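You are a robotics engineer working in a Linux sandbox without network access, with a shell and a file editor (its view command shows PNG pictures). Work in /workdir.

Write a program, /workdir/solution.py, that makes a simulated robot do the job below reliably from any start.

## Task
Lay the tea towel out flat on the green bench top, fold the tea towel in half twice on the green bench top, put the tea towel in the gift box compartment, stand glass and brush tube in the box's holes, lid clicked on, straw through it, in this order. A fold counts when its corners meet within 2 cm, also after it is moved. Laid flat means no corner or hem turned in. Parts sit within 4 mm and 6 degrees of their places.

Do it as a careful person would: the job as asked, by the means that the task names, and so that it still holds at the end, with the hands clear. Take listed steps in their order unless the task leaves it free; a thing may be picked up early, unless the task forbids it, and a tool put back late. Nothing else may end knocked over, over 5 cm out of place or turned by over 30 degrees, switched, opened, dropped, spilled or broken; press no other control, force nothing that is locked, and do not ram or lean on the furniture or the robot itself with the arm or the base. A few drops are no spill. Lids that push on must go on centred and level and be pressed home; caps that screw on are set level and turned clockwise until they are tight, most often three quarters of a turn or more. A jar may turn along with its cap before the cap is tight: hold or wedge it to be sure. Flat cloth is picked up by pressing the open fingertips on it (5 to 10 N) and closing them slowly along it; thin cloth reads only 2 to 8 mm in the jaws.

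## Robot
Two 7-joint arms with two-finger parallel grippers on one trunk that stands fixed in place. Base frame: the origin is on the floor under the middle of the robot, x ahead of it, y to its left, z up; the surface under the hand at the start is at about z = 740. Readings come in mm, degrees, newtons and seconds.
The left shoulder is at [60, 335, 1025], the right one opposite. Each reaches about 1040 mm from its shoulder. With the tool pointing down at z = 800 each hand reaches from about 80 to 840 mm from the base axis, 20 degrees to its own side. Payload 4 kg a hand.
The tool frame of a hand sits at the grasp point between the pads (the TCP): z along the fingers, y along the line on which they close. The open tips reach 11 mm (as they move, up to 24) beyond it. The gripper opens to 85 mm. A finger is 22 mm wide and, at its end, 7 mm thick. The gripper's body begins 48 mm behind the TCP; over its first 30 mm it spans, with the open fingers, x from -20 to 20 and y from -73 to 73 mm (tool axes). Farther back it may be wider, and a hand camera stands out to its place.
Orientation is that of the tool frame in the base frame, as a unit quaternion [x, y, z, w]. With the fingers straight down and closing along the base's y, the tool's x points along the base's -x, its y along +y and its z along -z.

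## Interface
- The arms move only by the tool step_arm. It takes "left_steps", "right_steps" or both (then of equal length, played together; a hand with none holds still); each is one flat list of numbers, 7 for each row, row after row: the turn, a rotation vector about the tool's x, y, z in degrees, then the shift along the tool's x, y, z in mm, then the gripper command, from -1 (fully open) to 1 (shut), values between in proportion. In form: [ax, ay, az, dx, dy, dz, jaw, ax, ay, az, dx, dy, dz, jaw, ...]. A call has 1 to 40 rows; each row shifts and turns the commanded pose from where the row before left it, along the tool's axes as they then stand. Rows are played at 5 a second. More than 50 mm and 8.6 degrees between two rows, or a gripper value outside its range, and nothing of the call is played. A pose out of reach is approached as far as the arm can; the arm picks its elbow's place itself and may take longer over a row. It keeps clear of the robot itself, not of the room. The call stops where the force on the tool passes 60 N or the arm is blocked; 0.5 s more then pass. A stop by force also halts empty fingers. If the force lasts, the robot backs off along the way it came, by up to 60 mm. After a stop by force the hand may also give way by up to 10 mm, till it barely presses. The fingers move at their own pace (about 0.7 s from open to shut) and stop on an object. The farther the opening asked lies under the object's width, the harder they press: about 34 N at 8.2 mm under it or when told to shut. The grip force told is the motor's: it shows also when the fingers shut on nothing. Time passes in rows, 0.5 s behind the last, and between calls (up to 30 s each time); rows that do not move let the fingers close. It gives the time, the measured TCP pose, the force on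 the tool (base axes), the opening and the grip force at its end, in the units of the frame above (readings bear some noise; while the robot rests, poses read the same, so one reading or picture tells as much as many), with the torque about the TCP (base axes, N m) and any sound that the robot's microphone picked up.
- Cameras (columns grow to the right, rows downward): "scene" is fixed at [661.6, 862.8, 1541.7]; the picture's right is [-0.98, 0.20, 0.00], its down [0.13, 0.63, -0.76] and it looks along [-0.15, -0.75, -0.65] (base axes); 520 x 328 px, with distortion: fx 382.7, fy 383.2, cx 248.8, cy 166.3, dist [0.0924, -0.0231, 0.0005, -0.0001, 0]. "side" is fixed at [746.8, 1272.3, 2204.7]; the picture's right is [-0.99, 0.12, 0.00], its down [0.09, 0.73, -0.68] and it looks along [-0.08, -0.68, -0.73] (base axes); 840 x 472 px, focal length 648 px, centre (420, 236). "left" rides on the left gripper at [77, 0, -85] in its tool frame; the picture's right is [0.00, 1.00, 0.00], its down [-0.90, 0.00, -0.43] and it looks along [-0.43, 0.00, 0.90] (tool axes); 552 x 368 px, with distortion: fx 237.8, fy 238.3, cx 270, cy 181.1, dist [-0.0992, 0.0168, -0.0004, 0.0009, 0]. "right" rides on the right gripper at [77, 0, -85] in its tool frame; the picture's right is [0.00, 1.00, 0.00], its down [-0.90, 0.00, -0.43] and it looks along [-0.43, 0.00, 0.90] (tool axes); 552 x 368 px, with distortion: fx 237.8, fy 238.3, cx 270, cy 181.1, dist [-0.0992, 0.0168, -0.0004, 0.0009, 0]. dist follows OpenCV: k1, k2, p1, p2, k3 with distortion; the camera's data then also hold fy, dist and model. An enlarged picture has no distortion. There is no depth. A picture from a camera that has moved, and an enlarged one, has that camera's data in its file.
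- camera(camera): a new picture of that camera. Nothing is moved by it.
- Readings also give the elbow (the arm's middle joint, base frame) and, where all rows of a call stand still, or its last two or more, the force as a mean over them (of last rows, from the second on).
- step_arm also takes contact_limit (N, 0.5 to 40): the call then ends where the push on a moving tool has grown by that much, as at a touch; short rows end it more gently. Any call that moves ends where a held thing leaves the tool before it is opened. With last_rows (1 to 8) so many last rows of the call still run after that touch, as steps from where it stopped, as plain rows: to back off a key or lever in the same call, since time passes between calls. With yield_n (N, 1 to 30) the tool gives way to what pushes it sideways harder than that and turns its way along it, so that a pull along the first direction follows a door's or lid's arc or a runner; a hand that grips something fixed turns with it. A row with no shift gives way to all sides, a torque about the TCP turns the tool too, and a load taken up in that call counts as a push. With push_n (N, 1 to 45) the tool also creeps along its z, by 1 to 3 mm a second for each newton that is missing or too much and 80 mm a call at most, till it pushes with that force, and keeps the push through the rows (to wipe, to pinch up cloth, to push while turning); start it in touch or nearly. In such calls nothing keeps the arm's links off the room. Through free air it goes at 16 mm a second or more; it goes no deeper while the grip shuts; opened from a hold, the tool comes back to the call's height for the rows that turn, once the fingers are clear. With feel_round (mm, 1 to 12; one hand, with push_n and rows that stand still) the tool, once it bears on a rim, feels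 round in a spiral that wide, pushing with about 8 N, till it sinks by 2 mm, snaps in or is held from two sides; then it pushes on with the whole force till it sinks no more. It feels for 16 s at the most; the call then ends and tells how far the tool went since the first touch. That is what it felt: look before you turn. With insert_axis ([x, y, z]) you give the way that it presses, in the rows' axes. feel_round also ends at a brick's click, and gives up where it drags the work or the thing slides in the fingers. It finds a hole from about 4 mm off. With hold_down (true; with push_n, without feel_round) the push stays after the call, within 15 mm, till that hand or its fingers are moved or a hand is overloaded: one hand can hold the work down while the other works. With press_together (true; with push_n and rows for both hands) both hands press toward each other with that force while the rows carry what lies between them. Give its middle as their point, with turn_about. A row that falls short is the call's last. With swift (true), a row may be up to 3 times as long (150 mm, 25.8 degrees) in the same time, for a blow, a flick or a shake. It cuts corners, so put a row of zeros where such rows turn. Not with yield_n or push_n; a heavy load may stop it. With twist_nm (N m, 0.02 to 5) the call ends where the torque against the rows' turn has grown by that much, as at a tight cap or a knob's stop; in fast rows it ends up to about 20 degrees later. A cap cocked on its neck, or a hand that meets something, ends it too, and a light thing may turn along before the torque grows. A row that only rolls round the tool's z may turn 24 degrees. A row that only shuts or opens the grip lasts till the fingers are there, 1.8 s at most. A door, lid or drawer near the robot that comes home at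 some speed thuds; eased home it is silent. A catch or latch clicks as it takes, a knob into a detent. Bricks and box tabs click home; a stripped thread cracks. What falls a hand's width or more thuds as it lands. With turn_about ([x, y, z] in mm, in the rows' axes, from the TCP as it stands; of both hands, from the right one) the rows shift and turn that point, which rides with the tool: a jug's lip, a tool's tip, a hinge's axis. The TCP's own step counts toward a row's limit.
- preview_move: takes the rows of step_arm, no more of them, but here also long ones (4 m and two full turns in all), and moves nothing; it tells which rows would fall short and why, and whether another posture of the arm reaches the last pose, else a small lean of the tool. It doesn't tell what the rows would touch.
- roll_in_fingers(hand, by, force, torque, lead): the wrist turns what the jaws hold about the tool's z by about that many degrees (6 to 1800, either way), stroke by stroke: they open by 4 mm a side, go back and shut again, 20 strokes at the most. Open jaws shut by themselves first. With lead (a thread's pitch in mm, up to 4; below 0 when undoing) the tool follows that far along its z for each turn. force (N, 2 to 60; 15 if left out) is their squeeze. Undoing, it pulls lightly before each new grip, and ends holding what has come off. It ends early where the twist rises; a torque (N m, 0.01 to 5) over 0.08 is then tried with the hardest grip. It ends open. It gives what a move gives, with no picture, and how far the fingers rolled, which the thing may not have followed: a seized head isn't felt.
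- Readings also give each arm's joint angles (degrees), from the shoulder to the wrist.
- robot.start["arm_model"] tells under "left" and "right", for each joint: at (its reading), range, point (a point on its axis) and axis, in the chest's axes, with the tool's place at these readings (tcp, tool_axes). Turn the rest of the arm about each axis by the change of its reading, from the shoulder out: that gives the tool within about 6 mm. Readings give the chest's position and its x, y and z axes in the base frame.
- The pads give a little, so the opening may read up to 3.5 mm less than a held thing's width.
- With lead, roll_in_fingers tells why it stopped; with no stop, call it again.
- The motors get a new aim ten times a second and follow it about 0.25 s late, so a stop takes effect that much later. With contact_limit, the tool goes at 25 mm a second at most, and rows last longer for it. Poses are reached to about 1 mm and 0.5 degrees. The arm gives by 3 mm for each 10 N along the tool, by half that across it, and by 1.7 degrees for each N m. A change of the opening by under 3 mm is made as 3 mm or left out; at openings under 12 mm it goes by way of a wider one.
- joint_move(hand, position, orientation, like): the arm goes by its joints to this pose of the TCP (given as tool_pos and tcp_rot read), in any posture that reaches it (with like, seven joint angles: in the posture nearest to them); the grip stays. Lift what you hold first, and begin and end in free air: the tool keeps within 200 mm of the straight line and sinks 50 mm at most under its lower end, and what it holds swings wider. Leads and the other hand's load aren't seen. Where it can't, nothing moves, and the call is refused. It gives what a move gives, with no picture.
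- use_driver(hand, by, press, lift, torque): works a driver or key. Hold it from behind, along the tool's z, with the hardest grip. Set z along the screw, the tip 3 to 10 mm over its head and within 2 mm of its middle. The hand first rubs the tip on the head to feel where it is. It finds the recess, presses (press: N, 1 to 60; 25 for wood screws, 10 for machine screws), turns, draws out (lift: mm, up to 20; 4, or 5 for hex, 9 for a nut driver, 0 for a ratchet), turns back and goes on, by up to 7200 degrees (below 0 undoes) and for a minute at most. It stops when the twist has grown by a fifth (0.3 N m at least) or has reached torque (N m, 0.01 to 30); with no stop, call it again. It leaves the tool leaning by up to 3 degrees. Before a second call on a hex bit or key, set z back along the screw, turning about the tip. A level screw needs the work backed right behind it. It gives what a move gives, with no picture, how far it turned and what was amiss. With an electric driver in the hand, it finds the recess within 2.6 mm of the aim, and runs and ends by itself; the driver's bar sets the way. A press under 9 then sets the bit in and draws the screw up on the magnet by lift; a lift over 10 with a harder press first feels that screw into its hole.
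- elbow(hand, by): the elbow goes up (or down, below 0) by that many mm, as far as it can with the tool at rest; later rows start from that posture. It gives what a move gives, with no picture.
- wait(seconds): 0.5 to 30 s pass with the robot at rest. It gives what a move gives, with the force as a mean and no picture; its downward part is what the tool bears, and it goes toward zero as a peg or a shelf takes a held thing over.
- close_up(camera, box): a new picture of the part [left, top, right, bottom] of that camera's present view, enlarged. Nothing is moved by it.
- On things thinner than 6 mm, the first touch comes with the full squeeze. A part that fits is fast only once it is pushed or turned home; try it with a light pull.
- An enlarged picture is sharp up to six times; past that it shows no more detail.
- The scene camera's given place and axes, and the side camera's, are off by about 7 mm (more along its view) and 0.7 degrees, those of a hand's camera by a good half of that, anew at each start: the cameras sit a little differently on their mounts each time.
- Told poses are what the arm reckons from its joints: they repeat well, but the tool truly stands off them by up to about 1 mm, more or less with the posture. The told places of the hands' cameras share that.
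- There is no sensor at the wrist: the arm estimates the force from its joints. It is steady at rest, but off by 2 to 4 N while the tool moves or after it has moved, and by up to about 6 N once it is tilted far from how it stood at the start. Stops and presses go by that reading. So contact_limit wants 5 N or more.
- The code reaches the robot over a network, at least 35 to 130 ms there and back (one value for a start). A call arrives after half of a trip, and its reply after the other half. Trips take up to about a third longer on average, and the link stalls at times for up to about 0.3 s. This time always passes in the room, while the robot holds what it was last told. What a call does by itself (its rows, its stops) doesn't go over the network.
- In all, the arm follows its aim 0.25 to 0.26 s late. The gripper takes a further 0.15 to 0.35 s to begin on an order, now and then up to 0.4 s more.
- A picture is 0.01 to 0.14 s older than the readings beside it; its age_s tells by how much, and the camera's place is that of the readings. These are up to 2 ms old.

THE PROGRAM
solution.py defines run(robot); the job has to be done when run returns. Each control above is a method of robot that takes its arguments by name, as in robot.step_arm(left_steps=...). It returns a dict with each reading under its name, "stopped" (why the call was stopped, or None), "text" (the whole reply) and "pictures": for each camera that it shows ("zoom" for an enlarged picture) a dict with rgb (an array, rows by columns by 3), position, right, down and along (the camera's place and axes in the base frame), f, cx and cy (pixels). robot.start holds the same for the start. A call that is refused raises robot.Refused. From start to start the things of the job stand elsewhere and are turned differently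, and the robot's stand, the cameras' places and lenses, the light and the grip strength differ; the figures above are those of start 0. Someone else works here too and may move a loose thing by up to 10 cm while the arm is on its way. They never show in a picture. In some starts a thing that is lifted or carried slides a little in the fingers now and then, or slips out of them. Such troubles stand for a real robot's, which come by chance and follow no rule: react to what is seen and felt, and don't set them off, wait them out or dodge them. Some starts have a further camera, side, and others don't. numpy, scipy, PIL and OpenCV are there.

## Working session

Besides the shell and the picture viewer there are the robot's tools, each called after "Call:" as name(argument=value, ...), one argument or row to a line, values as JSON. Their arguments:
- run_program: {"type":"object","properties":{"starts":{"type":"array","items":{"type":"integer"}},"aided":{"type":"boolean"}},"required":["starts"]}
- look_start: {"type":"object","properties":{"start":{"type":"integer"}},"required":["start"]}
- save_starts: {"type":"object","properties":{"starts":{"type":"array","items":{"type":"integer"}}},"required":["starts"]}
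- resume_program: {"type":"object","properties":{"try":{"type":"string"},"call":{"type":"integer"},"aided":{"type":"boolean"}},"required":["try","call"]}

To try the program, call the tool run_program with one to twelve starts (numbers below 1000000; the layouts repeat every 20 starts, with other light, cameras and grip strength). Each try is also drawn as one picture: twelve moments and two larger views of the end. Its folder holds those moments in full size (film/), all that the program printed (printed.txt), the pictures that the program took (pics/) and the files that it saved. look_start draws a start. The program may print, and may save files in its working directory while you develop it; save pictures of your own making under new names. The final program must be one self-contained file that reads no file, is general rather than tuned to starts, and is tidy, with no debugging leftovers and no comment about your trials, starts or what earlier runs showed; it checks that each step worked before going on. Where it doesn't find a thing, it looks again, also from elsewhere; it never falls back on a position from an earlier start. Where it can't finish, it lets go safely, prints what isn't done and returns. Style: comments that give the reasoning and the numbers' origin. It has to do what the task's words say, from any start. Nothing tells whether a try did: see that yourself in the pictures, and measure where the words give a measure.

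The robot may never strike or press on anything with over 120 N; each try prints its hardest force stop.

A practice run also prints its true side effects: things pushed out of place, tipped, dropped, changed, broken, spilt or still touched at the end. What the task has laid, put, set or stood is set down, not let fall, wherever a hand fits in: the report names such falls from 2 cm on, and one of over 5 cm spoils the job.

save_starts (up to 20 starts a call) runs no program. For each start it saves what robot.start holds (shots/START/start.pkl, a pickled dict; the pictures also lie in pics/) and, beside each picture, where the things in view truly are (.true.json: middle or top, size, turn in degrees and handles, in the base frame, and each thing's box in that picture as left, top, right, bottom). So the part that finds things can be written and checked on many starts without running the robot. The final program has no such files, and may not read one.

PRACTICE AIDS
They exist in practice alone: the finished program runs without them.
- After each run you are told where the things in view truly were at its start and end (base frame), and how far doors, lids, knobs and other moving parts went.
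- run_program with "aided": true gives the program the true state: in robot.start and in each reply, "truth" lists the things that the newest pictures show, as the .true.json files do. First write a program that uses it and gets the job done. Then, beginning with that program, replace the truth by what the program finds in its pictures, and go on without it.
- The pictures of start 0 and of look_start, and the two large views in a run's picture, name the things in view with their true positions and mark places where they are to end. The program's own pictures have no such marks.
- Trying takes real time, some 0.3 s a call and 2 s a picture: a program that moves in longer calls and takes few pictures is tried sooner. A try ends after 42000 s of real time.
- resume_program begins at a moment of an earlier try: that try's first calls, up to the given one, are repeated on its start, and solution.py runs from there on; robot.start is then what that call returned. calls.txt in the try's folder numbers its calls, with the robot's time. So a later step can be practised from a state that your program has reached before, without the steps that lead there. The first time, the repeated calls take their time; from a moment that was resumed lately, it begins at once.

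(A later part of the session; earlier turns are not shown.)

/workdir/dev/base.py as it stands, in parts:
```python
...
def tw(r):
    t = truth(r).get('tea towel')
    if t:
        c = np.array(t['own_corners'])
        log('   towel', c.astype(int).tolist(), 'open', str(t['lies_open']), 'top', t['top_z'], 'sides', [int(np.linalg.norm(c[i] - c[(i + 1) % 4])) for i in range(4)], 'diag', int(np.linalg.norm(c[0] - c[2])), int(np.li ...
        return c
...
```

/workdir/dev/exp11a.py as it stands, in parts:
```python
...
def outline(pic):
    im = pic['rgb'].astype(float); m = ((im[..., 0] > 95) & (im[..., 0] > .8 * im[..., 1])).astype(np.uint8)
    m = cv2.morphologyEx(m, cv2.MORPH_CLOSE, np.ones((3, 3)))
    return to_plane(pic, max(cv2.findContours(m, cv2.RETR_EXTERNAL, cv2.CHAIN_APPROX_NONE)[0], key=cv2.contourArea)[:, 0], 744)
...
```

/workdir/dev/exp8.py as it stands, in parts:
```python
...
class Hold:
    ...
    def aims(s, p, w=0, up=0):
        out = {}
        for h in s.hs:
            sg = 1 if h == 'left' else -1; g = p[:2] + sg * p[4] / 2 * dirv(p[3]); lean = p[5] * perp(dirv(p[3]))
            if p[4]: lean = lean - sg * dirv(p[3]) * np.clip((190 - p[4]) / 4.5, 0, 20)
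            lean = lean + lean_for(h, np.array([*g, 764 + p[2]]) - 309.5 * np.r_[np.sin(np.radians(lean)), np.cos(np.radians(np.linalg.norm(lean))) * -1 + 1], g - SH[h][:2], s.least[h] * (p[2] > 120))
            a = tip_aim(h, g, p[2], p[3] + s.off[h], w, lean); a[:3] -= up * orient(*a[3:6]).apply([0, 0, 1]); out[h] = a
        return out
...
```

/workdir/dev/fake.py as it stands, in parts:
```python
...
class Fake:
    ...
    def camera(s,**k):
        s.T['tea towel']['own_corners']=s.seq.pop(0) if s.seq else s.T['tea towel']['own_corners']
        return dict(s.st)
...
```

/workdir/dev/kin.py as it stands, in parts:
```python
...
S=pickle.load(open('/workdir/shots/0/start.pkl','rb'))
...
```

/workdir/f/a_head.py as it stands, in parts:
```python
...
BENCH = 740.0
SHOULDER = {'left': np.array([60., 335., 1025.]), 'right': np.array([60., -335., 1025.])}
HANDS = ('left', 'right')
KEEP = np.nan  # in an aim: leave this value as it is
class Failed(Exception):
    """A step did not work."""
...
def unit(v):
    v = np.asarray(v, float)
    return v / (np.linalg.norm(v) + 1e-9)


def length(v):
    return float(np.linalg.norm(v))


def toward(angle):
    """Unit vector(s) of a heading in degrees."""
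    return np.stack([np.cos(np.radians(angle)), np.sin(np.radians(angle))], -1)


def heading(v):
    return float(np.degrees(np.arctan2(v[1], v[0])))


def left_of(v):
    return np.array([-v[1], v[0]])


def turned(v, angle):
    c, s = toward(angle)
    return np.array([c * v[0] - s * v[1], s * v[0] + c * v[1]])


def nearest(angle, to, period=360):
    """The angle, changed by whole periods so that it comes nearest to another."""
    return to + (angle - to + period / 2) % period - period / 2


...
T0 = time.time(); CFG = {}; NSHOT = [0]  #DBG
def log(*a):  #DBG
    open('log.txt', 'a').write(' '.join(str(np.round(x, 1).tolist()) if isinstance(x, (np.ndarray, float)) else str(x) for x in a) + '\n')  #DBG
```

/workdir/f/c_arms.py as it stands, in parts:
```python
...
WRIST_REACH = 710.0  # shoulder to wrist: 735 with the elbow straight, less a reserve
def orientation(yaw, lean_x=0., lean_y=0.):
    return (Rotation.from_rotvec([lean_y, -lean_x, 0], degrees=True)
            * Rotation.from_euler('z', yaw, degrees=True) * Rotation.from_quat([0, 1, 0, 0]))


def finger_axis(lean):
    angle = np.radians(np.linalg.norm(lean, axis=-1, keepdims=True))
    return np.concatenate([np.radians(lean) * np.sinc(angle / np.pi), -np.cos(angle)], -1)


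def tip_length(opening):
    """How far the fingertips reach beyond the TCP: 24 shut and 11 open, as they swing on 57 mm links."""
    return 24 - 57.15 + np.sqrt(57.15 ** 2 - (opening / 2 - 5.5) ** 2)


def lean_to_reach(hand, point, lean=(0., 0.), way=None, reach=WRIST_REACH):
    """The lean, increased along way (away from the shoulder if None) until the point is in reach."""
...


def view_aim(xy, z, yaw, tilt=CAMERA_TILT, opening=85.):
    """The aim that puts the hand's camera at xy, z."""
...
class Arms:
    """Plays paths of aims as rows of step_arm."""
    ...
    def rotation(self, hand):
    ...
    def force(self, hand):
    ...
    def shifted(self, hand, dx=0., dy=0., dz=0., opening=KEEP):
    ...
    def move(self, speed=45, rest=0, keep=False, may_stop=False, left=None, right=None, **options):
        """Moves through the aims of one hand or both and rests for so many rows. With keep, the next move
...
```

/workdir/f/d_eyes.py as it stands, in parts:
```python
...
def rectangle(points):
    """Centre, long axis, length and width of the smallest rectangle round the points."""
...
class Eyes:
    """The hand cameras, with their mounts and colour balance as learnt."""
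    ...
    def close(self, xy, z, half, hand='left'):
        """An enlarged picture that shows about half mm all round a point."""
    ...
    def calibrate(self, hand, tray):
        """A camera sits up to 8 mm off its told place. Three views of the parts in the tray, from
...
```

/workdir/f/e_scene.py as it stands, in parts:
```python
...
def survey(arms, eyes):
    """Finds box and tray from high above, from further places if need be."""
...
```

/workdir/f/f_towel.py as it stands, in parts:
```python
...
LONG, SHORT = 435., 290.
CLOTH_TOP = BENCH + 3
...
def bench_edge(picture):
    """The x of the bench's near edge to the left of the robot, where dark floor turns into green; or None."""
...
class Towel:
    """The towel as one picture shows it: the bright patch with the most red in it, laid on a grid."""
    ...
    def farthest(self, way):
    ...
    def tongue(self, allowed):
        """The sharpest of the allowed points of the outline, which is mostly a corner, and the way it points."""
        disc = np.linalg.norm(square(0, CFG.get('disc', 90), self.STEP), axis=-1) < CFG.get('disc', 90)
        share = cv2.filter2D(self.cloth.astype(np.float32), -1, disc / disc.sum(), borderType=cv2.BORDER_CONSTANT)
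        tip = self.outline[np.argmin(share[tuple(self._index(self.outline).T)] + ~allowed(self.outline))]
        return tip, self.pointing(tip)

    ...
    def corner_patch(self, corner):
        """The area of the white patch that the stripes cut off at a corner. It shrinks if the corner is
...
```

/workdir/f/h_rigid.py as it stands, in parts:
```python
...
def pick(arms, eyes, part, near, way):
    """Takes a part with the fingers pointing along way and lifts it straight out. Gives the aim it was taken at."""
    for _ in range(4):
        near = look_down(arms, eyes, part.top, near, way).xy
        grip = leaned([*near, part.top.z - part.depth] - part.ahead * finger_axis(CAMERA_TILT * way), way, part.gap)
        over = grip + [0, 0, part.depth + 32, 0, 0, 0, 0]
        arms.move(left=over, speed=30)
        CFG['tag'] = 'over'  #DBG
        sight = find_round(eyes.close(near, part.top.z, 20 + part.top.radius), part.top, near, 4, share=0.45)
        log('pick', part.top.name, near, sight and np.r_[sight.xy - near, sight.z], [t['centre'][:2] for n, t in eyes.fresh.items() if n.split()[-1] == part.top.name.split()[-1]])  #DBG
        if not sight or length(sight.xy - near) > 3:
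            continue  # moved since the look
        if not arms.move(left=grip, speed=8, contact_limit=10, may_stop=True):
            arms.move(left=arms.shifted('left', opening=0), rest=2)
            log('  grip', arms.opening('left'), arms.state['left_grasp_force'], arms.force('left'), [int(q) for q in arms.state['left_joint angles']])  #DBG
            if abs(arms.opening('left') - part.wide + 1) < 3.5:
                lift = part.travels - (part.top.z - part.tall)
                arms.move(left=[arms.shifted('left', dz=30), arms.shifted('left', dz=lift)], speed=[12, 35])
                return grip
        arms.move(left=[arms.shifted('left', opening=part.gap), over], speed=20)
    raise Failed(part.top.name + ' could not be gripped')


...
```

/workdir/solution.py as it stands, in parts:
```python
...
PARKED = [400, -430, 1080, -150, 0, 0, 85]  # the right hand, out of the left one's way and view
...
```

View /workdir/v/m.png

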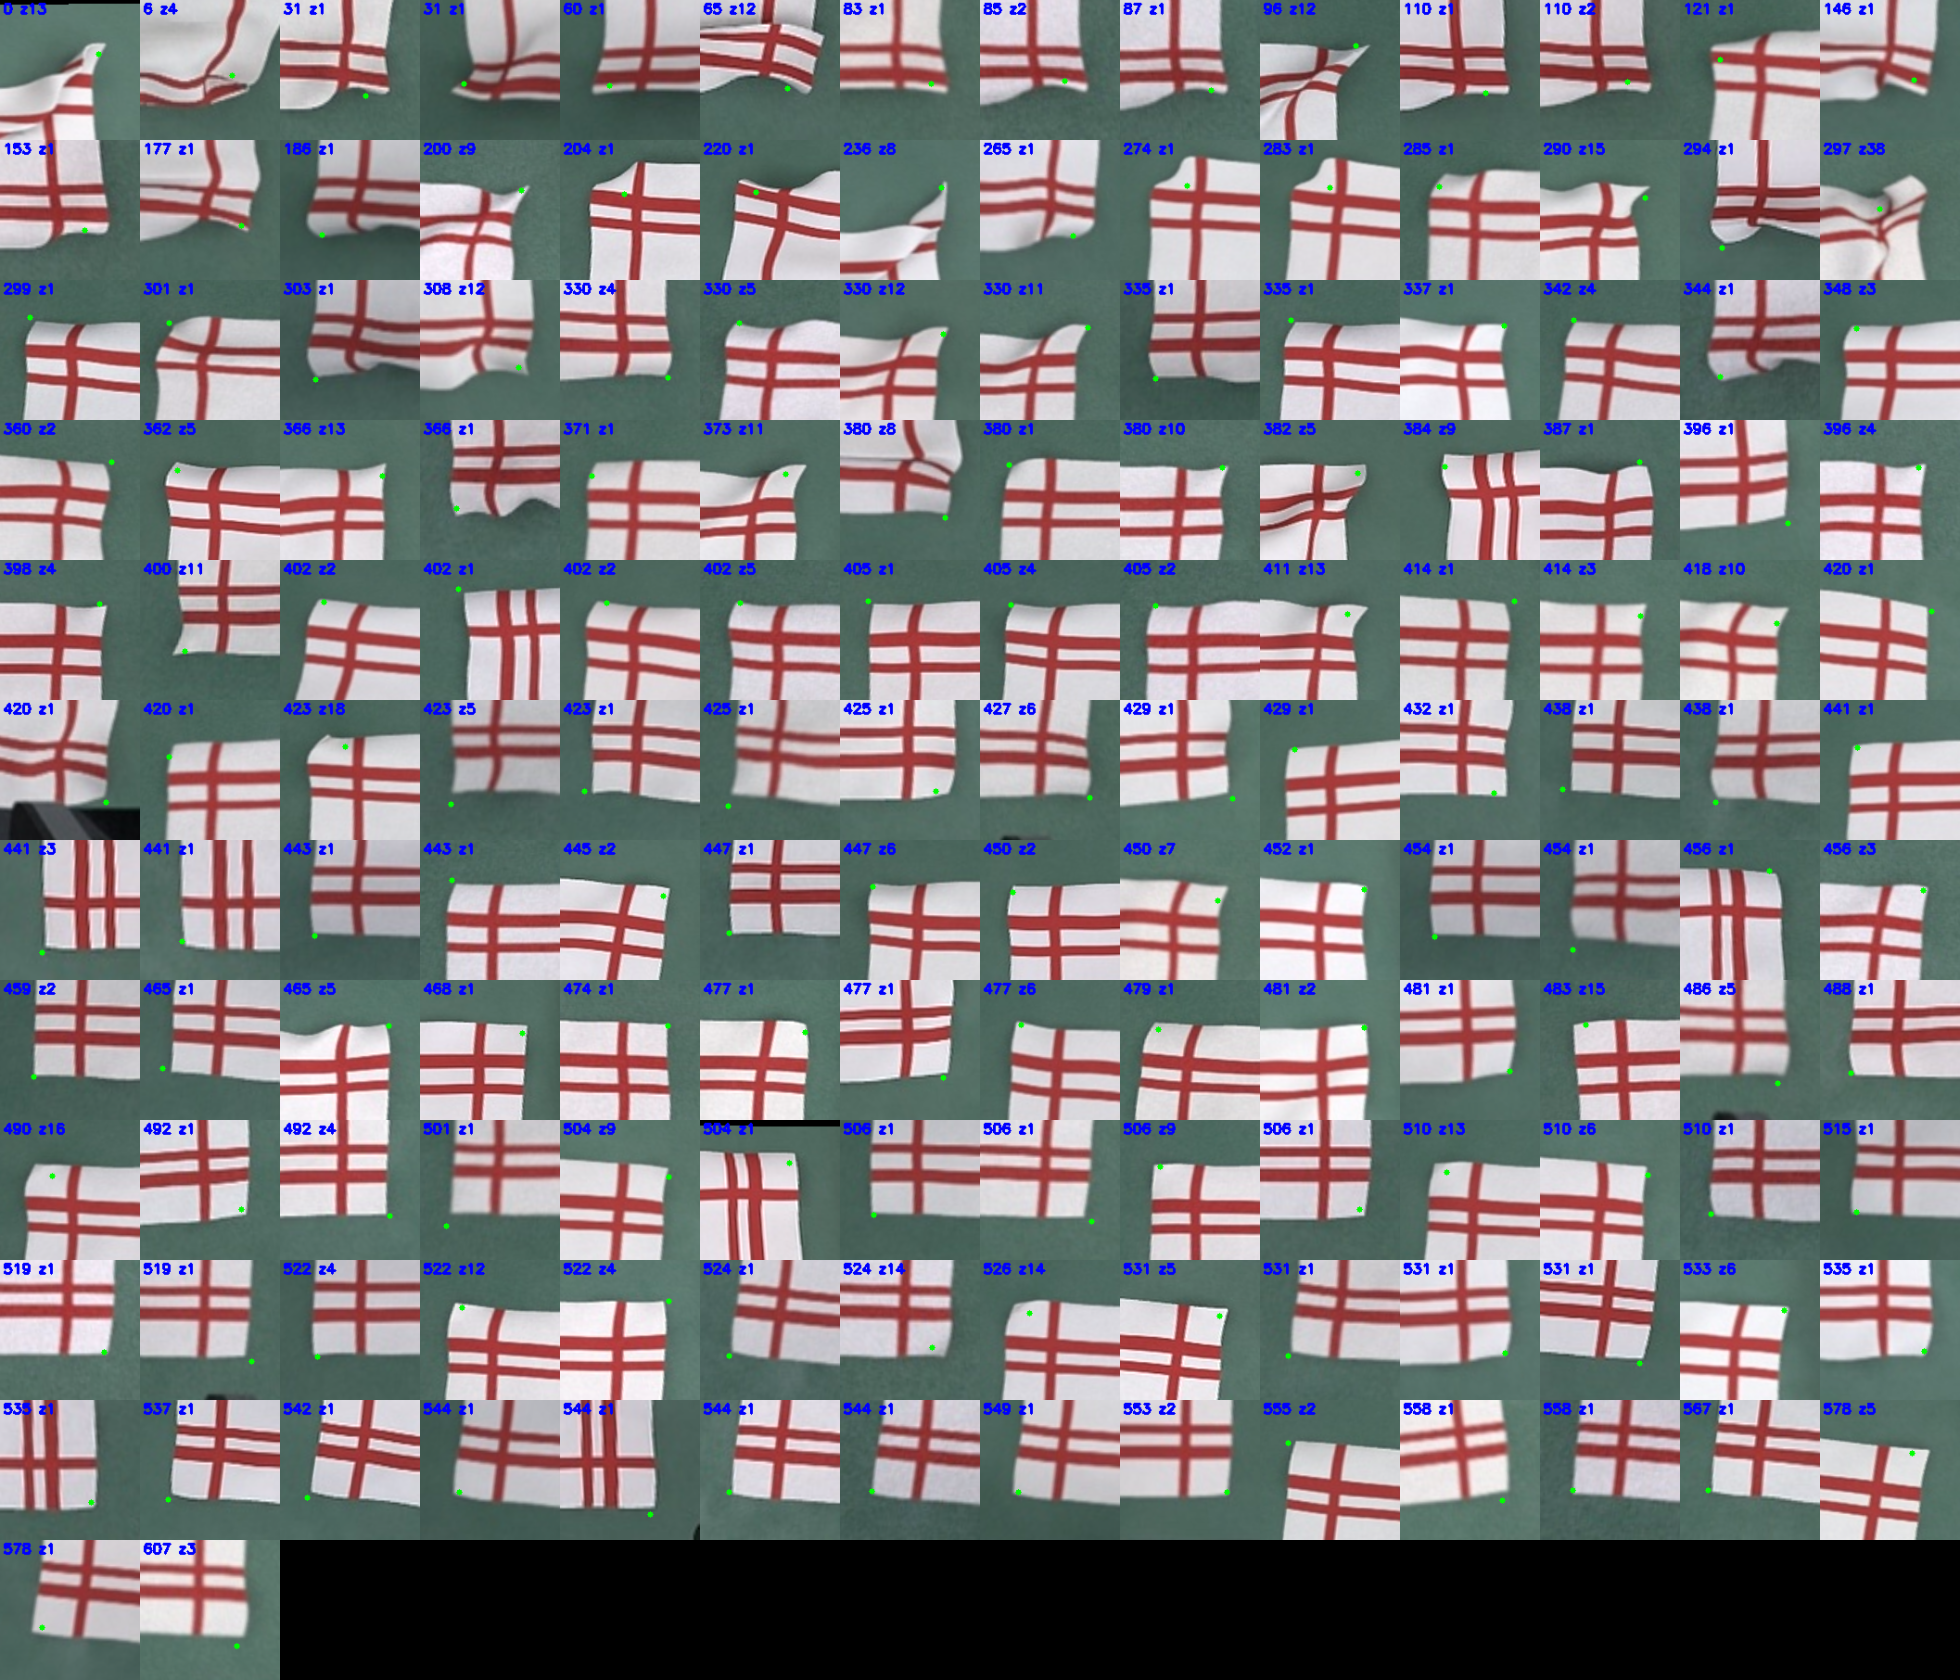

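```bash
cd /workdir; sed -i "s/CFG.get('disc', 90)/60/g" f/f_towel.py
cat > f/g1_cloth.py <<'E'
# ---------------------------------------------------------------- handling cloth

def tip_aim(hand, xy, height, yaw, opening=0., lean=(0., 0.), way=None, reach=WRIST_REACH):
    """The aim that puts the fingertips' lowest edge at xy, height over the bench. The hand leans further
    along way if the reach asks for it."""
    lean = lean_to_reach(hand, np.array([*xy, BENCH + 24 + height]), lean, way, reach)
    tip = np.array([*xy, BENCH + height + 9 * np.sin(np.radians(length(lean)))])
    return np.array([*(tip - tip_length(opening) * finger_axis(lean)), yaw, *lean, opening])


def level_way(hand, xy, yaw):
    """The way in which a hand can lean for reach while both its fingertips stay level."""
    return toward(yaw) * np.sign(toward(yaw) @ (xy - SHOULDER[hand][:2]))


def with_jaw(aim, opening):
    """The gripper lags a row behind the arm, so it is often told the next row's opening."""
    return np.r_[aim[:6], opening]


def between(keys, parts):
    keys = np.array(keys, float)
    return [a + (b - a) * (i + 1) / parts for a, b in zip(keys, keys[1:]) for i in range(parts)]


def hover(arms, aims):
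    """Brings hands to these aims from above, over the tall straw if they come from afar."""
    paths = {}
    for hand, aim in aims.items():
        now = arms.aim[hand]
        clear = 960 if length(aim[:2] - now[:2]) > 200 else 830
        paths[hand] = [np.r_[now[:2], max(now[2], clear), now[3:]], np.r_[aim[:2], max(aim[2], clear), aim[3:]], aim]
    arms.move(keep=True, **paths)


def holds(arms, hand):
    """Two layers read 2 to 3 mm in the jaws and four about 5; empty jaws read under 0.7."""
    return 0.9 < arms.opening(hand) < 25


# The middle between the fingertips goes from start to end while they shut from the opening.
Pinch = namedtuple('Pinch', 'start end yaw opening')
PRESS = 2.4  # mm under the bench's top, which gives 5 to 10 N


def tip_pinch(tip, way, usual_yaw, more):
    """Takes a corner that points along way from both its sides."""
    at = tip - (21 + 5 * more) * way
    return Pinch(at, at, nearest(heading(way), usual_yaw, 180), 58 + 8 * more)


def hem_pinch(corner, along, inward, usual_yaw, more):
    """Takes a hem beside its corner. The outer finger starts on the bench and pushes the hem up against
    the inner one, which stays where it is."""
    opening = 52 + 8 * more
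    start = corner + 24 * along + (opening / 2 - 6) * inward
    return Pinch(start, start + (opening / 2 - 4) * inward, nearest(heading(along), usual_yaw, 180), opening)


def pinch_aim(hand, spot, opening, height):
    travel, tilt = spot.end - spot.start, np.zeros(2)
    if length(travel):  # the outer finger has to be the lower one; the tilt also adds some reach
        tilt = lean_to_reach(hand, np.array([*spot.end, BENCH + 24]), 2 * unit(travel), travel, 724)
        outward = unit(travel) @ unit(spot.end - SHOULDER[hand][:2]) > 0.7
        tilt = unit(tilt) * min(length(tilt), 7 if outward else 2)
    at = spot.start + travel * min(1, (spot.opening - opening) / (spot.opening - 4))
    height += 0.6 * np.radians(length(tilt)) * max(0, opening / 2 - 9)
    return tip_aim(hand, at, height, spot.yaw, opening, tilt, level_way(hand, spot.start, spot.yaw), 724)


def pinch(arms, spots):
    """Presses the open fingertips on the cloth, shuts them along it and lifts a little. Gives the hands that missed."""
    at = lambda height: {hand: pinch_aim(hand, spot, spot.opening, height) for hand, spot in spots.items()}
    hover(arms, at(55))
    arms.move(speed=30, keep=True, **at(9))
    arms.move(speed=6, keep=True, **at(-PRESS))
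    f0 = {h: arms.force(h)[2] for h in spots}  #DBG
    count, paths = int(np.ceil((max(spot.opening for spot in spots.values()) - 14) / 11.5)), {}
    for hand, spot in spots.items():
        openings = [*np.linspace(spot.opening, 14, count + 1), 0, 0]
        path = [with_jaw(pinch_aim(hand, spot, a, -PRESS), b) for a, b in zip(openings, openings[1:])]
        # Rows that stand still would wait for the fingers, so each one shifts a little.
        if length(spot.end - spot.start):
            path[0][:2] += 2 * unit(spot.end - spot.start)
        else:
            for i in range(count + 1):
                path[i][:2] += (2 if i == 0 else (-1) ** i) * toward(spot.yaw)
        paths[hand] = path + [pinch_aim(hand, spot, 0, height) for height in (2 - PRESS, 3, 13, 25)]
    arms.move(**paths)
    for h in spots: log('  PINCH', h, 'OK' if holds(arms, h) else 'MISS', spots[h].start, 'yaw', round(spots[h].yaw), 'W', spots[h].opening, 'lean', arms.aim[h][4:6], 'F', f0[h], 'w', arms.opening(h))  #DBG
    return [hand for hand in spots if not holds(arms, hand)]


def take(arms, spots_for):
    """Pinches at spots_for(0); a hand that misses tries again, with a wider and deeper pinch."""
    todo = list(spots_for(0))
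    for more in range(2):
        todo = pinch(arms, {hand: spots_for(more)[hand] for hand in todo})
        if not todo:
            return
    raise Failed('the towel could not be pinched')


def set_down(arms, hand):
    """Lowers the cloth that a hand holds to the bench, opens and rises."""
    xy, aim = arms.tip(hand)[:2], arms.aim[hand]
    slant = abs(arms.rotation(hand).apply([0, 1, 0])[2]) * 17
    at = lambda height, opening: tip_aim(hand, xy, height, aim[3], opening, aim[4:6])
    arms.move(**{hand: [at(15, 0), at(10, 0), with_jaw(at(10, 0), 34), at(11 + slant, 34), at(21 + slant, 34), at(85, 34)]})


class Line:
    """Both hands as they hold one line of the towel. A pose is x and y of the line's middle, the fingertips'
    height, the heading from the right hand to the left one, their distance, and the angle by which
    the fingers point away from the robot."""

    def __init__(self, arms):
        right, left = arms.tip('right'), arms.tip('left')
        middle, across = (right + left) / 2, (left - right)[:2]
        self.arms, self.span = arms, length(across)
        self.pose = np.array([*middle[:2], middle[2] - BENCH, heading(across), self.span, 0])
        self.yaw = {hand: arms.aim[hand][3] - heading(across) for hand in HANDS}

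    def _aim(self, hand, pose, opening=0.):
        xy = pose[:2] + (1 if hand == 'left' else -1) * pose[4] / 2 * toward(pose[3])
        lean = -pose[5] * left_of(toward(pose[3]))
        if hand == 'right':  # close to the trunk its wrist has to keep off the left shoulder
            lean = lean + unit(xy - SHOULDER[hand][:2]) * np.clip((300 - xy[0]) / 4, 0, 25) * np.clip(pose[2] / 120, 0, 1)
        return tip_aim(hand, xy, pose[2], pose[3] + self.yaw[hand], opening, lean, reach=705)

    def go(self, poses, speed, rest=0):
        paths = {hand: [] for hand in HANDS}
        for pose in poses:
            step = np.nan_to_num(pose - self.pose)
            way = length(step[:3]) + abs(np.radians(step[3])) * self.pose[4] / 2 + abs(step[4]) / 2
            count = int(np.ceil(max(1, way / speed, abs(step[3]) / 7, abs(step[5]) / 7)))
            for hand in HANDS:
                paths[hand] += [self._aim(hand, self.pose + step * (i + 1) / count) for i in range(count)]
            self.pose = self.pose + step
        self.arms.move(speed=49, rest=rest, **paths)
        if not all(holds(self.arms, hand) for hand in HANDS):
            raise Failed('the towel slipped out of the fingers')

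    def let_go(self, rows):
        """Each row gives the shift along x, the rise, the opening that the fingers have by then and the one they are told."""
        self.arms.move(**{hand: [with_jaw(self._aim(hand, self.pose + [ahead, 0, rise, 0, 0, 0], opening), told)
                                 for ahead, rise, opening, told in rows] for hand in HANDS})


def slide(arms, paths, height):
    """Presses the open fingertips on the cloth and slides it along the bench. A path is a start and an end,
    each x, y and yaw. All layers under the fingertips move as one."""
    at = lambda hand, p, z: tip_aim(hand, p[:2], z, p[2], 85, way=level_way(hand, np.array(p[:2]), p[2]), reach=705)
    hover(arms, {hand: at(hand, path[0], 60) for hand, path in paths.items()})
    arms.move(speed=30, keep=True, **{hand: at(hand, path[0], 16) for hand, path in paths.items()})
    arms.move(speed=6, keep=True, **{hand: at(hand, path[0], height) for hand, path in paths.items()})
    f0 = [arms.force(h)[2] for h in paths]  #DBG
    steps = [np.subtract(end, start) for start, end in paths.values()]
    count = int(np.ceil(max(max(1, length(step[:2]) / 14, abs(step[2]) / 5) for step in steps)))
    arms.move(keep=True, rest=1, **{hand: [at(hand, p, height) for p in between(path, count)] for hand, path in paths.items()})
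    log('  slide', [np.round(p).tolist() for p in paths.values()], 'F', f0, [arms.force(h).tolist() for h in paths])  #DBG
    arms.move(speed=[8, 40], **{hand: [at(hand, path[1], 14), at(hand, path[1], 70)] for hand, path in paths.items()})


def pad_aim(point, yaw, lean, opening):
    """For a leaned hand with one finger under the other: the aim that puts the lower pad's tip at a point."""
    across = orientation(yaw, *lean).apply([0, 1, 0])
    tcp = point - tip_length(opening) * finger_axis(lean) + opening / 2 * across * np.sign(across[2])
    return np.array([*tcp, yaw, *lean, opening])


def clamp(arms, at, way):
    """Takes cloth that stands out over the bench's edge by its faces, which unlike a pinch leaves its layers
    as they lie. The lower finger comes up in front of the edge to at and the upper one shuts down on it."""
    aim = lambda back, rise, opening=70., tilt=57: pad_aim(np.array([*(at - back * way), BENCH + rise]),
                                                           270 + heading(way), tilt * way, opening)
    hover(arms, {'left': aim(54, 70, tilt=30)})
    arms.move(left=[aim(59, -10), aim(54, -42)], keep=True)
    arms.move(left=aim(0, -42), speed=14, keep=True)
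    arms.move(left=[aim(0, -2, opening) for opening in np.linspace(70, 0, 7)] + [aim(0, rise, 0) for rise in (0, 2, 4)],
              speed=11, keep=True)
    log('  CLAMP', arms.opening('left'), arms.force('left'), [int(q) for q in arms.state['left_joint angles']])  #DBG
    if not holds(arms, 'left'):
        raise Failed("the towel could not be taken at the bench's edge")


def lead(arms, aims, speed, rest=0, **other):
    """Moves the cloth that the left hand holds."""
    arms.move(left=aims, speed=speed, rest=rest, keep=True, **other)
    if not holds(arms, 'left'):
        raise Failed('the towel slipped out of the fingers')


def unclamp(arms):
    """Opens a little and draws the lower finger out from under the cloth."""
    aim, tip = arms.aim['left'].copy(), arms.tip('left')
    at = lambda back, rise, opening=24: pad_aim(tip + [*(-back * unit(aim[4:6])), rise], aim[3], aim[4:6], opening)
    arms.move(left=[with_jaw(at(0, 2, 0), 24), at(1, 2), at(3, 2), at(10, 3), at(28, 12)], speed=10, keep=True)
    arms.move(left=[at(38, 45), at(38, 80), np.r_[at(38, 160)[:4], 0, 0, 24]], speed=35)


E
cat > f/g2_steps.py <<'E'
# ---------------------------------------------------------------- the towel's steps
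# The towel is worked on the free part of the bench, to the left of box and tray.

X, Y = np.array([1., 0.]), np.array([0., 1.])
STRIP_WIDTH = 141  # half the towel, less what the crease's roundness takes up
CLAMP_Y = 640  # here the robot's stand leaves room under the bench's edge


class TowelWork:

    def __init__(self, arms, eyes, box, tray):
        self.arms, self.eyes, self.box = arms, eyes, box
        self.y0 = max(190, np.vstack([box.corners, tray.corners])[:, 1].max() + 55)  # room for a hand beside them
        for place in ((300, 660), (260, 620), (350, 700)):
            arms.move(left=view_aim(place, 1080, 180, 12))
            CFG['tag'] = 'edge'  #DBG
            self.edge = bench_edge(eyes.ahead())
            if self.edge:
                break
        else:
            raise Failed("the bench's edge was not found")
        log('edge', self.edge, 'y0', self.y0)  #DBG
        self.aside = np.array([self.edge + 150, self.y0 - 170, 1000, -135, 0, 0, 85])  # for the right hand

    def look(self, centre, height, yaw=180, hand='left', z=CLOTH_TOP, overhang=0, tag='', **other):
        """The towel as seen from height over centre. The clear part of the view spans 0.46 times the height
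        ahead and back and 0.8 times it to each side."""
        paths = {hand: view_aim(centre, BENCH + height, yaw, 12), **other}
        self.arms.move(**{h: [self.arms.shifted(h, dz=max(0, 900 - self.arms.aim[h][2])), aim] for h, aim in paths.items()})
        CFG['tag'] = tag  #DBG
        towel = Towel(self.eyes.ahead(hand), centre, self.edge - overhang, self.box, z)
        t = self.eyes.fresh.get('tea towel'); c = towel.true = t and np.array(t['own_corners'])  #DBG
        log(f'LOOK {NSHOT[0]}', tag, 't', self.arms.state['time_s'], 'real', round(time.time() - T0), towel.seen and ['whole' * towel.whole, round(towel.area / LONG / SHORT, 2), towel.centre.round().tolist(), round(heading(towel.axis)), round(towel.long), round(towel.wide)])  #DBG
        if t: log('     true', c.astype(int).tolist(), 'open', str(t['lies_open']), 'top', t['top_z'], 'sides', [int(length(c[i] - c[(i + 1) % 4])) for i in range(4)], 'diag', int(length(c[0] - c[2])), int(length(c[1] - c[3])))  #DBG
        return towel

    def find(self, near, height=430, **options):
        """The whole towel, seen from about above its middle; looks from higher up and elsewhere if need be."""
        elsewhere = [(near, 540), ((self.edge + 200, 550), 540), ((self.edge + 450, 550), 500), ((self.edge + 300, 100), 540)]
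        for place, high in [(near, height)] + elsewhere:
            towel = self.look(place, high, right=self.aside, **options)
            if towel.seen and not towel.whole:
                towel = self.look(towel.centre, high, **options)
            if towel.seen and towel.whole:
                return towel
        raise Failed('the towel was not found')

    # ------------------------------------------------------------ laying it flat

    def in_reach(self, points):
        """Where the left hand can pinch with its fingers about upright."""
        distance = np.linalg.norm(points - SHOULDER['left'][:2], axis=1)
        return (distance > 260) & (distance < 800) & (points[:, 0] > self.edge + 15)

    def draw_out(self, tip, way):
        """Lifts the towel by one point till it hangs free, and drags it down on the bench, away from the right
        hand. Its tail is then the point farthest from the held one: a corner. Gives the tail."""
        arms = self.arms
        start, end = np.array([self.edge + 130, self.y0 + 10]), np.array([self.edge + 490, min(self.y0 + 560, 800)])
        along = unit(end - start)
        take(arms, lambda more: {'left': tip_pinch(tip, way, 200, more)})
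        high = tip_aim('left', start + 12 * along, 548, 180 + heading(along), lean=30 * unit(start - SHOULDER['left'][:2]))
        lead(arms, [arms.shifted('left', dz=100), high], 45, rest=3)
        if CFG.get('shake'): lead(arms, [high + [*(s * 45 * left_of(along)), 0, 0, 0, 0, 0] for s in (1, 0, -1, 0, 1, 0, -1, 0)], 46, rest=3)  #DBG
        lead(arms, tip_aim('left', end, 28, 180 + heading(along)), 38)
        towel = self.look(end - 450 * along, 330, heading(along) - 180, 'right', tag='tail')
        if not towel.seen:
            raise Failed("the towel's tail was not found")
        return towel.farthest(-along)

    def open_up(self, towel):
        """From any state to one in which the towel lies open with its length along y."""
        arms = self.arms
        tip, way = towel.tongue(self.in_reach)
        for attempt in range(4):
            tail = self.draw_out(tip, way)
            way = unit(tail - arms.tip('left')[:2])
            log('LONG', round(length(tail - arms.tip('left')[:2])), tail)  #DBG
            # The diagonal is 523 long and is held 21 from its end; the longer the lay, the less it is rolled up.
            if length(tail - arms.tip('left')[:2]) > 472 - 12 * attempt:
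                break
            set_down(arms, 'left')
            towel = self.find((tail + arms.tip('left')[:2]) / 2, 480, yaw=180 + heading(-way) - 90, tag='long')
            tip = towel.farthest(way)
        else:
            raise Failed('no two opposite corners were found')
        take(arms, lambda more: {'right': tip_pinch(tail, way, -125, more)})

        # Hung from its diagonal and laid toward the robot, the towel shows its other corners as two peaks.
        line = Line(arms)
        span = min(472, line.span + 12)
        y = min(self.y0 + 20 + span / 2, 790 - span / 2)
        line.go([[KEEP, KEEP, 110, KEEP, KEEP, 0], [self.edge + 430, y, 270, 90, span, 0]], 40, rest=2)
        line.go([[self.edge + 95, y, 16, 90, span, 0]], 32)
        set_down(arms, 'left')
        held = arms.tip('right')[:2]
        towel = self.look((self.edge + 210, y + 30), 430, tag='diag')
        if not towel.seen:
            raise Failed('the towel was not found')
        # The peak that shares a long hem with the held corner is the point farthest along that hem's heading.
        corner = towel.farthest(toward(35))
        distances = np.linalg.norm(towel.outline - held, axis=1)
        ring = towel.outline[(distances > 350) & (distances < 440)]
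        if not len(ring):
            raise Failed('no third corner was found')
        corner = ring[np.argmax(ring @ toward(25))]
        along = unit(held - corner)
        log('THIRD', corner, round(length(held - corner)), towel.true is not None and (towel.true[:, :2] - corner)[np.argmin(np.linalg.norm(towel.true[:, :2] - corner, axis=1))])  #DBG
        take(arms, lambda more: {'left': hem_pinch(corner, along, -left_of(along), 240, more)})
        self.lay(Line(arms), 1, LONG - 57)

    def lay(self, line, way, span):
        """Lets the towel hang from a long hem and drags it down on the bench, away from the robot (way 1) or toward it."""
        edge, y = self.edge, self.y0 + LONG / 2
        style = CFG['styles'].pop(0); log('style', style)  #DBG
        height = {'press': 16, 'wide14': 14, 'wide28': 28, 'tilt': 14, 'loose': 16, 'high': 30}[style]; tilt = 30 * way * (style == 'tilt')  #DBG
        if way > 0:  # over the bench's edge, which turns the lower hem back
            line.go([[KEEP, KEEP, 130, KEEP, KEEP, 0], [edge + 70, y, 317, 90, span, 0], [edge - 35, y, 307, 90, span, 0],
                     [edge - 35, y, 217, 90, span, 0]], 38, rest=3)
            line.go([[edge + 60, y, 202, 90, span, 0], [edge + 315, y, height, 90, span, tilt]], 26)
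        else:
            line.go([[KEEP, KEEP, 130, KEEP, KEEP, 0], [edge + 470, y, 325, 90, span, 0]], 40, rest=4)
            line.go([[edge + 450, y, 280, 90, span, 0], [edge + 95, y, height, 90, span, tilt]], 26)
        rows = {'press': [(0, -7, 0, 0), (0, -13, 0, 0), (0, -17, 0, 0), (2, -17, 0, 18), (8, -17, 18, 36), (15, -17, 36, 54), (22, -17, 54, 54), (22.2, -16, 54, 54), (22, -6, 54, 54), (22, 24, 54, 54), (22, 69, 54, 54)],  #DBG
                'wide14': [(2, 0, 0, 24), (12, 0, 24, 48), (24, 0, 48, 72), (36, 0, 72, 72), (38, 0, 72, 72), (40, 0, 72, 72), (40, 20, 72, 72), (40, 65, 72, 72)],  #DBG
                'wide28': [(2, 0, 0, 24), (12, 0, 24, 48), (24, 0, 48, 72), (36, 0, 72, 72), (38, 0, 72, 72), (40, 0, 72, 72), (40, 20, 72, 72), (40, 65, 72, 72)],  #DBG
                'high': [(2, 0, 0, 30), (14, 0, 30, 44), (30, -2, 44, 44), (46, -6, 44, 44), (62, -10, 44, 44), (78, -12, 44, 44), (85, 10, 44, 44), (85, 55, 44, 44)],  #DBG
                'tilt': [(2, 0, 0, 30), (12, 7, 30, 30), (26, 5, 30, 30), (42, 3, 30, 30), (58, 3, 30, 30), (74, 3, 30, 30), (80, 25, 30, 30), (80, 65, 30, 30)],  #DBG
                'loose': [(2, 0, 0, 14), (8, 0, 14, 14), (20, 0, 14, 14), (32, 0, 14, 14), (44, 0, 14, 14), (56, 0, 14, 14), (68, 0, 14, 14), (72, 20, 14, 14), (72, 65, 14, 14)]}[style]  #DBG
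        line.let_go([(way * ahead, *rest) for ahead, *rest in rows])

    def lay_again(self, right, left, way):
        """Takes the long hem between two corners; way is 1 for the far hem and -1 for the near one."""
        along = unit(left - right)
        take(self.arms, lambda more: {'right': hem_pinch(right, along, way * left_of(along), -90, more),
                                      'left': hem_pinch(left, -along, way * left_of(along), 270, more)})
        line = Line(self.arms)
        self.lay(line, way, line.span - 1)

    def lay_flat(self):
        """Gives the flat towel's corners: right far, right near, left near, left far."""
        near, dragged = (self.edge + 210, 450), False
        for _ in range(12):
            towel = self.find(near, tag='state')
            near = (self.edge + 200, self.y0 + LONG / 2)
            corners = towel.corners(Y)
            patches = np.array([towel.corner_patch(corner) for corner in corners])
            sides = np.linalg.norm(corners - np.roll(corners, -1, axis=0), axis=1)  # right, near, left, far
            skew = length(corners[0] - corners[2]) - length(corners[1] - corners[3])
            log('STATE', round(towel.area / LONG / SHORT, 2), 'patches', patches.astype(int).tolist(), 'sides', sides.astype(int).tolist(), 'skew', round(skew))  #DBG
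            flat = towel.area > 0.97 * LONG * SHORT and patches.min() > 340 and min(sides[[0, 2]]) > SHORT - 12
            if flat and abs(skew) < 16 and not CFG['styles'][CFG['spare']:]:
                return corners
            near_hem, far_hem = min(patches[1:3]) * (sides[1] > LONG - 20), min(patches[[0, 3]]) * (sides[3] > LONG - 20)
            if towel.area < 0.7 * LONG * SHORT or abs(towel.axis[1]) < 0.85 or max(sides[[1, 3]]) < LONG - 30:
                self.open_up(towel)
            elif not flat and not dragged and far_hem > 340 and towel.area > 0.93 * LONG * SHORT:
                # Dragged by the far hem, the bench unrolls what is turned under at the near one.
                spots = {'right': corners[0] + [-35, 70], 'left': corners[3] + [-35, -70]}
                slide(self.arms, {hand: [[*spots[hand], yaw], [*(spots[hand] + 60 * X), yaw]]
                                  for hand, yaw in (('right', -180), ('left', 180))}, -0.5)
                dragged = True
                continue
            elif near_hem >= far_hem:
                self.lay_again(corners[1], corners[2], -1)
            else:
                self.lay_again(corners[0], corners[3], 1)
            dragged = False
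        raise Failed('the towel does not lie flat')

    # ------------------------------------------------------------ folding

    def fold_once(self, corners):
        """Lifts the towel by its middle line, so that its halves hang together, and drags them down on the bench."""
        right, left = corners[:2].mean(0), corners[2:].mean(0)
        along = unit(left - right)
        across = heading(corners[0] - corners[1] + corners[3] - corners[2])
        spots = {'right': (right + 22 * along, across - 90), 'left': (left - 22 * along, across + 270)}
        take(self.arms, lambda more: {hand: Pinch(at, at, yaw, 46) for hand, (at, yaw) in spots.items()})
        line = Line(self.arms)
        hangs, x, y = SHORT / 2 - 23, self.edge + 200, self.y0 + LONG / 2
        at = lambda back, height, tilt=0: [x + back, y, height, 90, line.span - 2, tilt]
        line.go([[KEEP, KEEP, hangs + 35, KEEP, line.span - 2, 0], at(hangs + 70, hangs + 30)], 36, rest=3)
        line.go([at(hangs + 10, hangs - 25), at(hangs * 0.5, hangs * 0.45, 17), at(20, 24, 35), at(0, 12, 35)], 22)
        line.let_go([(0, 0, 0, 26)] + [(-0.57 * up, 0.82 * up, 26, 26) for up in (2, 6, 20, 45, 85)])
        strip = self.find((x + 50, y), 380, tag='fold1')
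        k = strip.corners(Y); log('FOLD1', [round(length(k[i] - k[i - 1])) for i in range(4)], strip.true is not None and sorted(np.round(a - b).tolist() for i, a in enumerate(strip.true) for b in strip.true[:i] if length(a - b) < 150))  #DBG
        return strip

    def near_end(self, centre):
        """The strip, its near end's corners (right, left) and the way from them into it."""
        strip = self.look(centre, 400, 250, overhang=50, tag='strip', right=self.aside)
        if not strip.seen:
            raise Failed('the towel was not found')
        _, axis, long, wide = rectangle(strip.outline[strip.outline[:, 0] < strip.outline[:, 0].min() + 200])
        along = turned(axis, nearest(heading(axis), 0, 90) - heading(axis))
        return strip, strip.corners(X), along

    def fold_again(self, strip):
        """A pinch would shift the layers. So the strip is slid round till one end stands out over the bench's
        edge, taken there and laid over on the other end."""
        arms, edge = self.arms, self.edge
        yaw = nearest(heading(strip.axis), 90, 180) + 90
        slide(arms, {'left': [[*strip.centre, yaw], [edge + 290, CLAMP_Y - 20, 270]]}, 0.5)
        for end in (edge + 20, edge - 24):
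            strip, corners, along = self.near_end((edge + 230, CLAMP_Y))
            slide(arms, {'left': [[*(corners[:2].mean(0) + 55 * along), 180 + heading(along)], [end + 55, CLAMP_Y, 180]]}, 0.5)
        strip, corners, along = self.near_end((edge + 200, CLAMP_Y))
        inside = corners[1] - CFG['off'] * left_of(along)
        at = inside + along * (edge - 6 - inside[0]) / along[0]
        depth = (at - inside) @ along
        far = strip.axis * np.sign(strip.axis[0])
        goal = corners[2] - depth * far - CFG['off'] * left_of(far)
        log('  plan', corners.round().tolist(), 'along', heading(along), heading(far), 'depth', depth, 'goal', goal)  #DBG
        clamp(arms, at, along)
        held = lambda xy, height, tilt: tip_aim('left', xy, height, 270 + heading(far), lean=tilt * far)
        # Back first, so that the crease forms in the air and the lower half is not dragged; then over.
        keys = [(0, 8, 57), (-54, 60, 55), (-114, 100, 50), (-64, 170, 20), (26, 170, -15), (106, 110, -45), (156, 50, -50)]
        lead(arms, [held(at + ahead * far, height, tilt) for ahead, height, tilt in between(keys, 3)], 30)
        CFG['tag'] = 'f2near'; self.eyes.close(arms.tip('left')[:2], 760, 170); log('     near', np.array(self.eyes.fresh.get('tea towel', {}).get('own_corners', 0)).astype(int).tolist())  #DBG
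        lead(arms, held(goal, 10, -50), 14)
        unclamp(arms)
        stack = self.find(corners[2] - 105 * far - 70 * left_of(far), 320, tag='fold2')
        self.report('FOLD2', stack)  #DBG
        return stack

    def report(self, tag, t):  #DBG
        c = t.true; k = t.corners(X)  #DBG
        log(tag, [round(length(k[i] - k[i - 1])) for i in range(4)], c is not None and ['max', round(max(length(a - b) for a in c for b in c)), (c - [*c[:, :2].mean(0), 740]).round().astype(int).tolist()])  #DBG

    # ------------------------------------------------------------ into the box

    def put_in_box(self, stack):
        """The stack is slid round till its four corners stand out over the bench's edge, taken by them,
        which keeps them together, and dragged down into the compartment."""
        arms, edge = self.arms, self.edge
        slant = heading([LONG / 2, STRIP_WIDTH])  # of the diagonal against the long side
        along = stack.axis * np.sign(stack.axis[0])
        turn = 180 - slant - heading(along)
        slide(arms, {'left': [[*stack.centre, 190 - turn / 2], [edge + 165, CLAMP_Y, 190 + turn / 2]]}, 4)
        for attempt in range(4):
            stack = self.look((edge + 120, CLAMP_Y), 340, overhang=60, tag='stack')
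            if not stack.seen:
                raise Failed('the towel was not found')
            self.report('STACK', stack)  #DBG
            along = stack.axis * np.sign(stack.axis[0])
            corner = stack.corners(along)[0]
            if attempt and abs(corner[0] - edge + 32) < 7:
                break
            offset = 85 * along + 70 * left_of(along)
            goal = [edge - 34, CLAMP_Y] + turned(offset, -slant - heading(along))
            slide(arms, {'left': [[*(corner + offset), 180 + heading(along)], [*goal, 180 - slant]]}, 4)
        at = np.array([edge - 6, corner[1]])
        grip = turned(at - stack.centre, -heading(along))  # from the stack's middle, along and across it

        self.box = box = survey(arms, self.eyes)[0]
        # The stack can go in two ways round and either side up: the best has the fingers pointing outward.
        outward = heading(box.compartment - SHOULDER['left'][:2])
        lengthwise, side = min(((sign * left_of(box.axis), side) for sign in (1, -1) for side in (1, -1)),
                               key=lambda c: abs(nearest(heading(c[0]) + c[1] * slant, outward) - outward))
        way = turned(lengthwise, side * slant)
        yaw = nearest(heading(way), outward) + (270 if side > 0 else 90)
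        end = box.compartment + 22 * lengthwise + turned(grip * [1, side], heading(lengthwise))
        hangs = np.hypot(LONG / 2, STRIP_WIDTH) - 26
        log('  carry', 'grip', grip, 'way', heading(way), 'side', side, 'yaw', yaw, 'end', end)  #DBG
        clamp(arms, at, X)
        rise = [(0, 8, 57), (-4, 120, 35), (66, hangs + 90, 10)]
        lead(arms, [tip_aim('left', at + ahead * X, height, 270, lean=tilt * X) for ahead, height, tilt in between(rise, 3)], 40)
        over = lambda ahead, height, tilt: tip_aim('left', end + ahead * way, height, yaw, lean=tilt * way)
        lead(arms, [over(0, hangs + 110, 10), over(hangs + 45, hangs + 85, 10), over(hangs + 45, hangs + 10, 10)], 40, rest=3)
        keys = [(hangs + 45, hangs + 10, 10), (hangs - 20, hangs + 5, 10), (hangs * 0.55, hangs * 0.55, 22), (25, 38, 33), (0, 18, 33)]
        lead(arms, [over(*key) for key in between(keys, 3)], 22)
        log('  laid', [int(q) for q in arms.state['left_joint angles']], arms.force('left'))  #DBG
        unclamp(arms)
        self.box = None  #DBG
        self.report('BOX', self.look(box.compartment, 330, tag='box', z=752))  #DBG


E
cat > f/t_cloth.py <<'E'
def run(robot):
    try:
        arms = Arms(robot); eyes = Eyes(arms)
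        box, tray = survey(arms, eyes)
        k = int(abs(box.compartment[0] * 7 + tray.centre[1] * 3)); S = ['press', 'wide14', 'wide28', 'tilt', 'loose', 'high']
        CFG.update(styles=[S[(k + i) % 6] for i in range(9)], spare=5, shake=k // 6 % 2, off=[50, 62][k // 12 % 2]); log(CFG)
        eyes.calibrate('left', tray.centre)
        arms.move(left=[420, 450, 1080, 180, 0, 0, 85]); eyes.calibrate('right', tray.centre); arms.move(right=PARKED)
        work = TowelWork(arms, eyes, box, tray)
        work.put_in_box(work.fold_again(work.fold_once(work.lay_flat())))
        log('DONE', arms.state['time_s'], 'real', round(time.time() - T0))
    except Exception: log('LOST', traceback.format_exc())
E
cat dev/fake.py; sed -n 1,60p dev/kin.py
```

```text
"""dry run: checks rows and reach with the kinematic model; truth is static"""
import sys, pickle, json, numpy as np
sys.path.insert(0,'/workdir/dev'); sys.path.insert(0,'/workdir')
from kin import *
class Fake:
    class Refused(Exception): pass
    def __init__(s,i,things=None):
        s.start=pickle.load(open(f'/workdir/shots/{i}/start.pkl','rb')); T={}
        for c in s.start['pictures']:
            for t in json.load(open(f'/workdir/shots/{i}/pics/000_{c}.true.json'))['things']: T[t['name']]=t
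        s.start['truth']=list(T.values()); s.T=T; s.st=dict(s.start)
        s.p={h:(np.array(s.st[h+'_tool_pos']),Rot.from_quat(s.st[h+'_tcp_rot'])) for h in('left','right')}
    def step_arm(s,**k):
        for h in s.p:
            if h+'_steps' in k:
                R_=np.reshape(k[h+'_steps'],(-1,7)); assert len(R_)<=40; p,R=s.p[h]; q=np.array(s.st[h+'_joint angles'])
                for i,r in enumerate(R_):
                    assert np.linalg.norm(r[:3])<=8.6 and np.linalg.norm(r[3:6])<=50,r
                    p=p+R.apply(r[3:6]); R=R*Rot.from_rotvec(r[:3],degrees=True)
                    if i%4==3 or i==len(R_)-1:
                        q,e=ik(h,p,R,q)
                        if e>2: print('unreachable',h,p.round(),e.round(),q.round())
                s.st[h+'_gripper_width']=max(3,(1-R_[-1][6])*42.5)
                s.p[h]=p,R; s.st[h+'_tool_pos']=p.round(1).tolist(); s.st[h+'_tcp_rot']=R.as_quat().tolist(); s.st[h+'_joint angles']=q.tolist()
        s.st['time_s']+=len(R_)*.2+.6
        return dict(s.st)
    def camera(s,**k):
        s.T['tea towel']['own_corners']=s.seq.pop(0) if s.seq else s.T['tea towel']['own_corners']
        return dict(s.st)
    def close_up(s,**k): return dict(s.st)
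import numpy as np, pickle
from scipy.spatial.transform import Rotation as Rot
from scipy.optimize import least_squares
S=pickle.load(open('/workdir/shots/0/start.pkl','rb'))
CH=np.array(S['chest position'])
def fk(h,q,pts=False):
    m=S['arm_model'][h]; R=np.eye(3); t=np.zeros(3); P=[]
    for a,p,ax,qi in zip(m['at'],m['point'],m['axis'],q):
        p=np.array(p); ax=np.array(ax)/np.linalg.norm(ax)
        P.append(R@p+t+CH)
        r=Rot.from_rotvec(ax*np.radians(qi-a)).as_matrix()
        t=t+R@(p-r@p); R=R@r
    out=R@np.array(m['tcp'])+t+CH, Rot.from_matrix(R@np.array(m['tool_axes']).T)
    return (*out,np.array(P)) if pts else out
def ik(h,p,R,q0):
    rg=np.array(S['arm_model'][h]['range'])
    q0=np.clip(q0,rg[:,0]+.1,rg[:,1]-.1)
    def f(q):
        a,B,P=fk(h,q,True)
        return np.r_[a-p,3*(B.inv()*R).as_rotvec(degrees=True),0.03*(q-q0),0.001*(1500-P[3][2])]
    s=least_squares(f,q0,bounds=(rg[:,0],rg[:,1]),max_nfev=40)
    return s.x,np.linalg.norm(s.fun[:6])
if __name__=='__main__':
    for h,q,p in [('left',[-120.4,31.2,-139.6,92.1,48.3,35.0,154.1],[521.7,421.8,1447.3]),('right',[-45.9,89.2,-84.9,102.1,-44.6,45.0,128.4],[519.7,-100.5,1149.9])]:
        print(fk(h,q)[0],p)
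    def orient(yaw,az=0,lean=0):
        a=np.radians(az)
        return Rot.from_rotvec(np.radians(lean)*np.array([np.sin(a),-np.cos(a),0]))*Rot.from_euler('z',yaw,degrees=True)*Rot.from_quat([0,1,0,0])
    def run(h,W):
        q=np.array(S['arm_model'][h]['at']); prev=np.r_[S[h+'_tool_pos'],0,0,0]
        for w in W:
            w=np.array(w,float)
            for k in np.linspace(0,1,9)[1:]:
                u=prev+(w-prev)*k; u[4]=w[4] if w[5] else prev[4]
                q,e=ik(h,u[:3],orient(*u[3:]),q)
            prev=w; print(h,w,'err %.1f'%e,q.round(),fk(h,q,True)[2][3].round())
    run('left',[[450,450,1000,180,0,25],[500,520,764,220,0,0],[400,330,1300,270,0,30],[430,800,790,270,0,0],[650,800,1020,270,0,0],[300,800,770,270,0,0],[550,680,764,270,0,0],[660,730,1060,270,0,0],[290,730,764,270,0,0],[290,600,764,270,0,0],[400,300,764,270,0,0]])
    run('right',[[400,100,1000,-90,90,20],[400,330,764,-90,90,25],[650,330,1020,-90,90,50],[300,330,770,-90,90,20],[660,325,1060,-90,90,50],[580,325,764,-90,90,35],[430,325,900,-90,90,35],[290,325,764,-90,90,35]])
```

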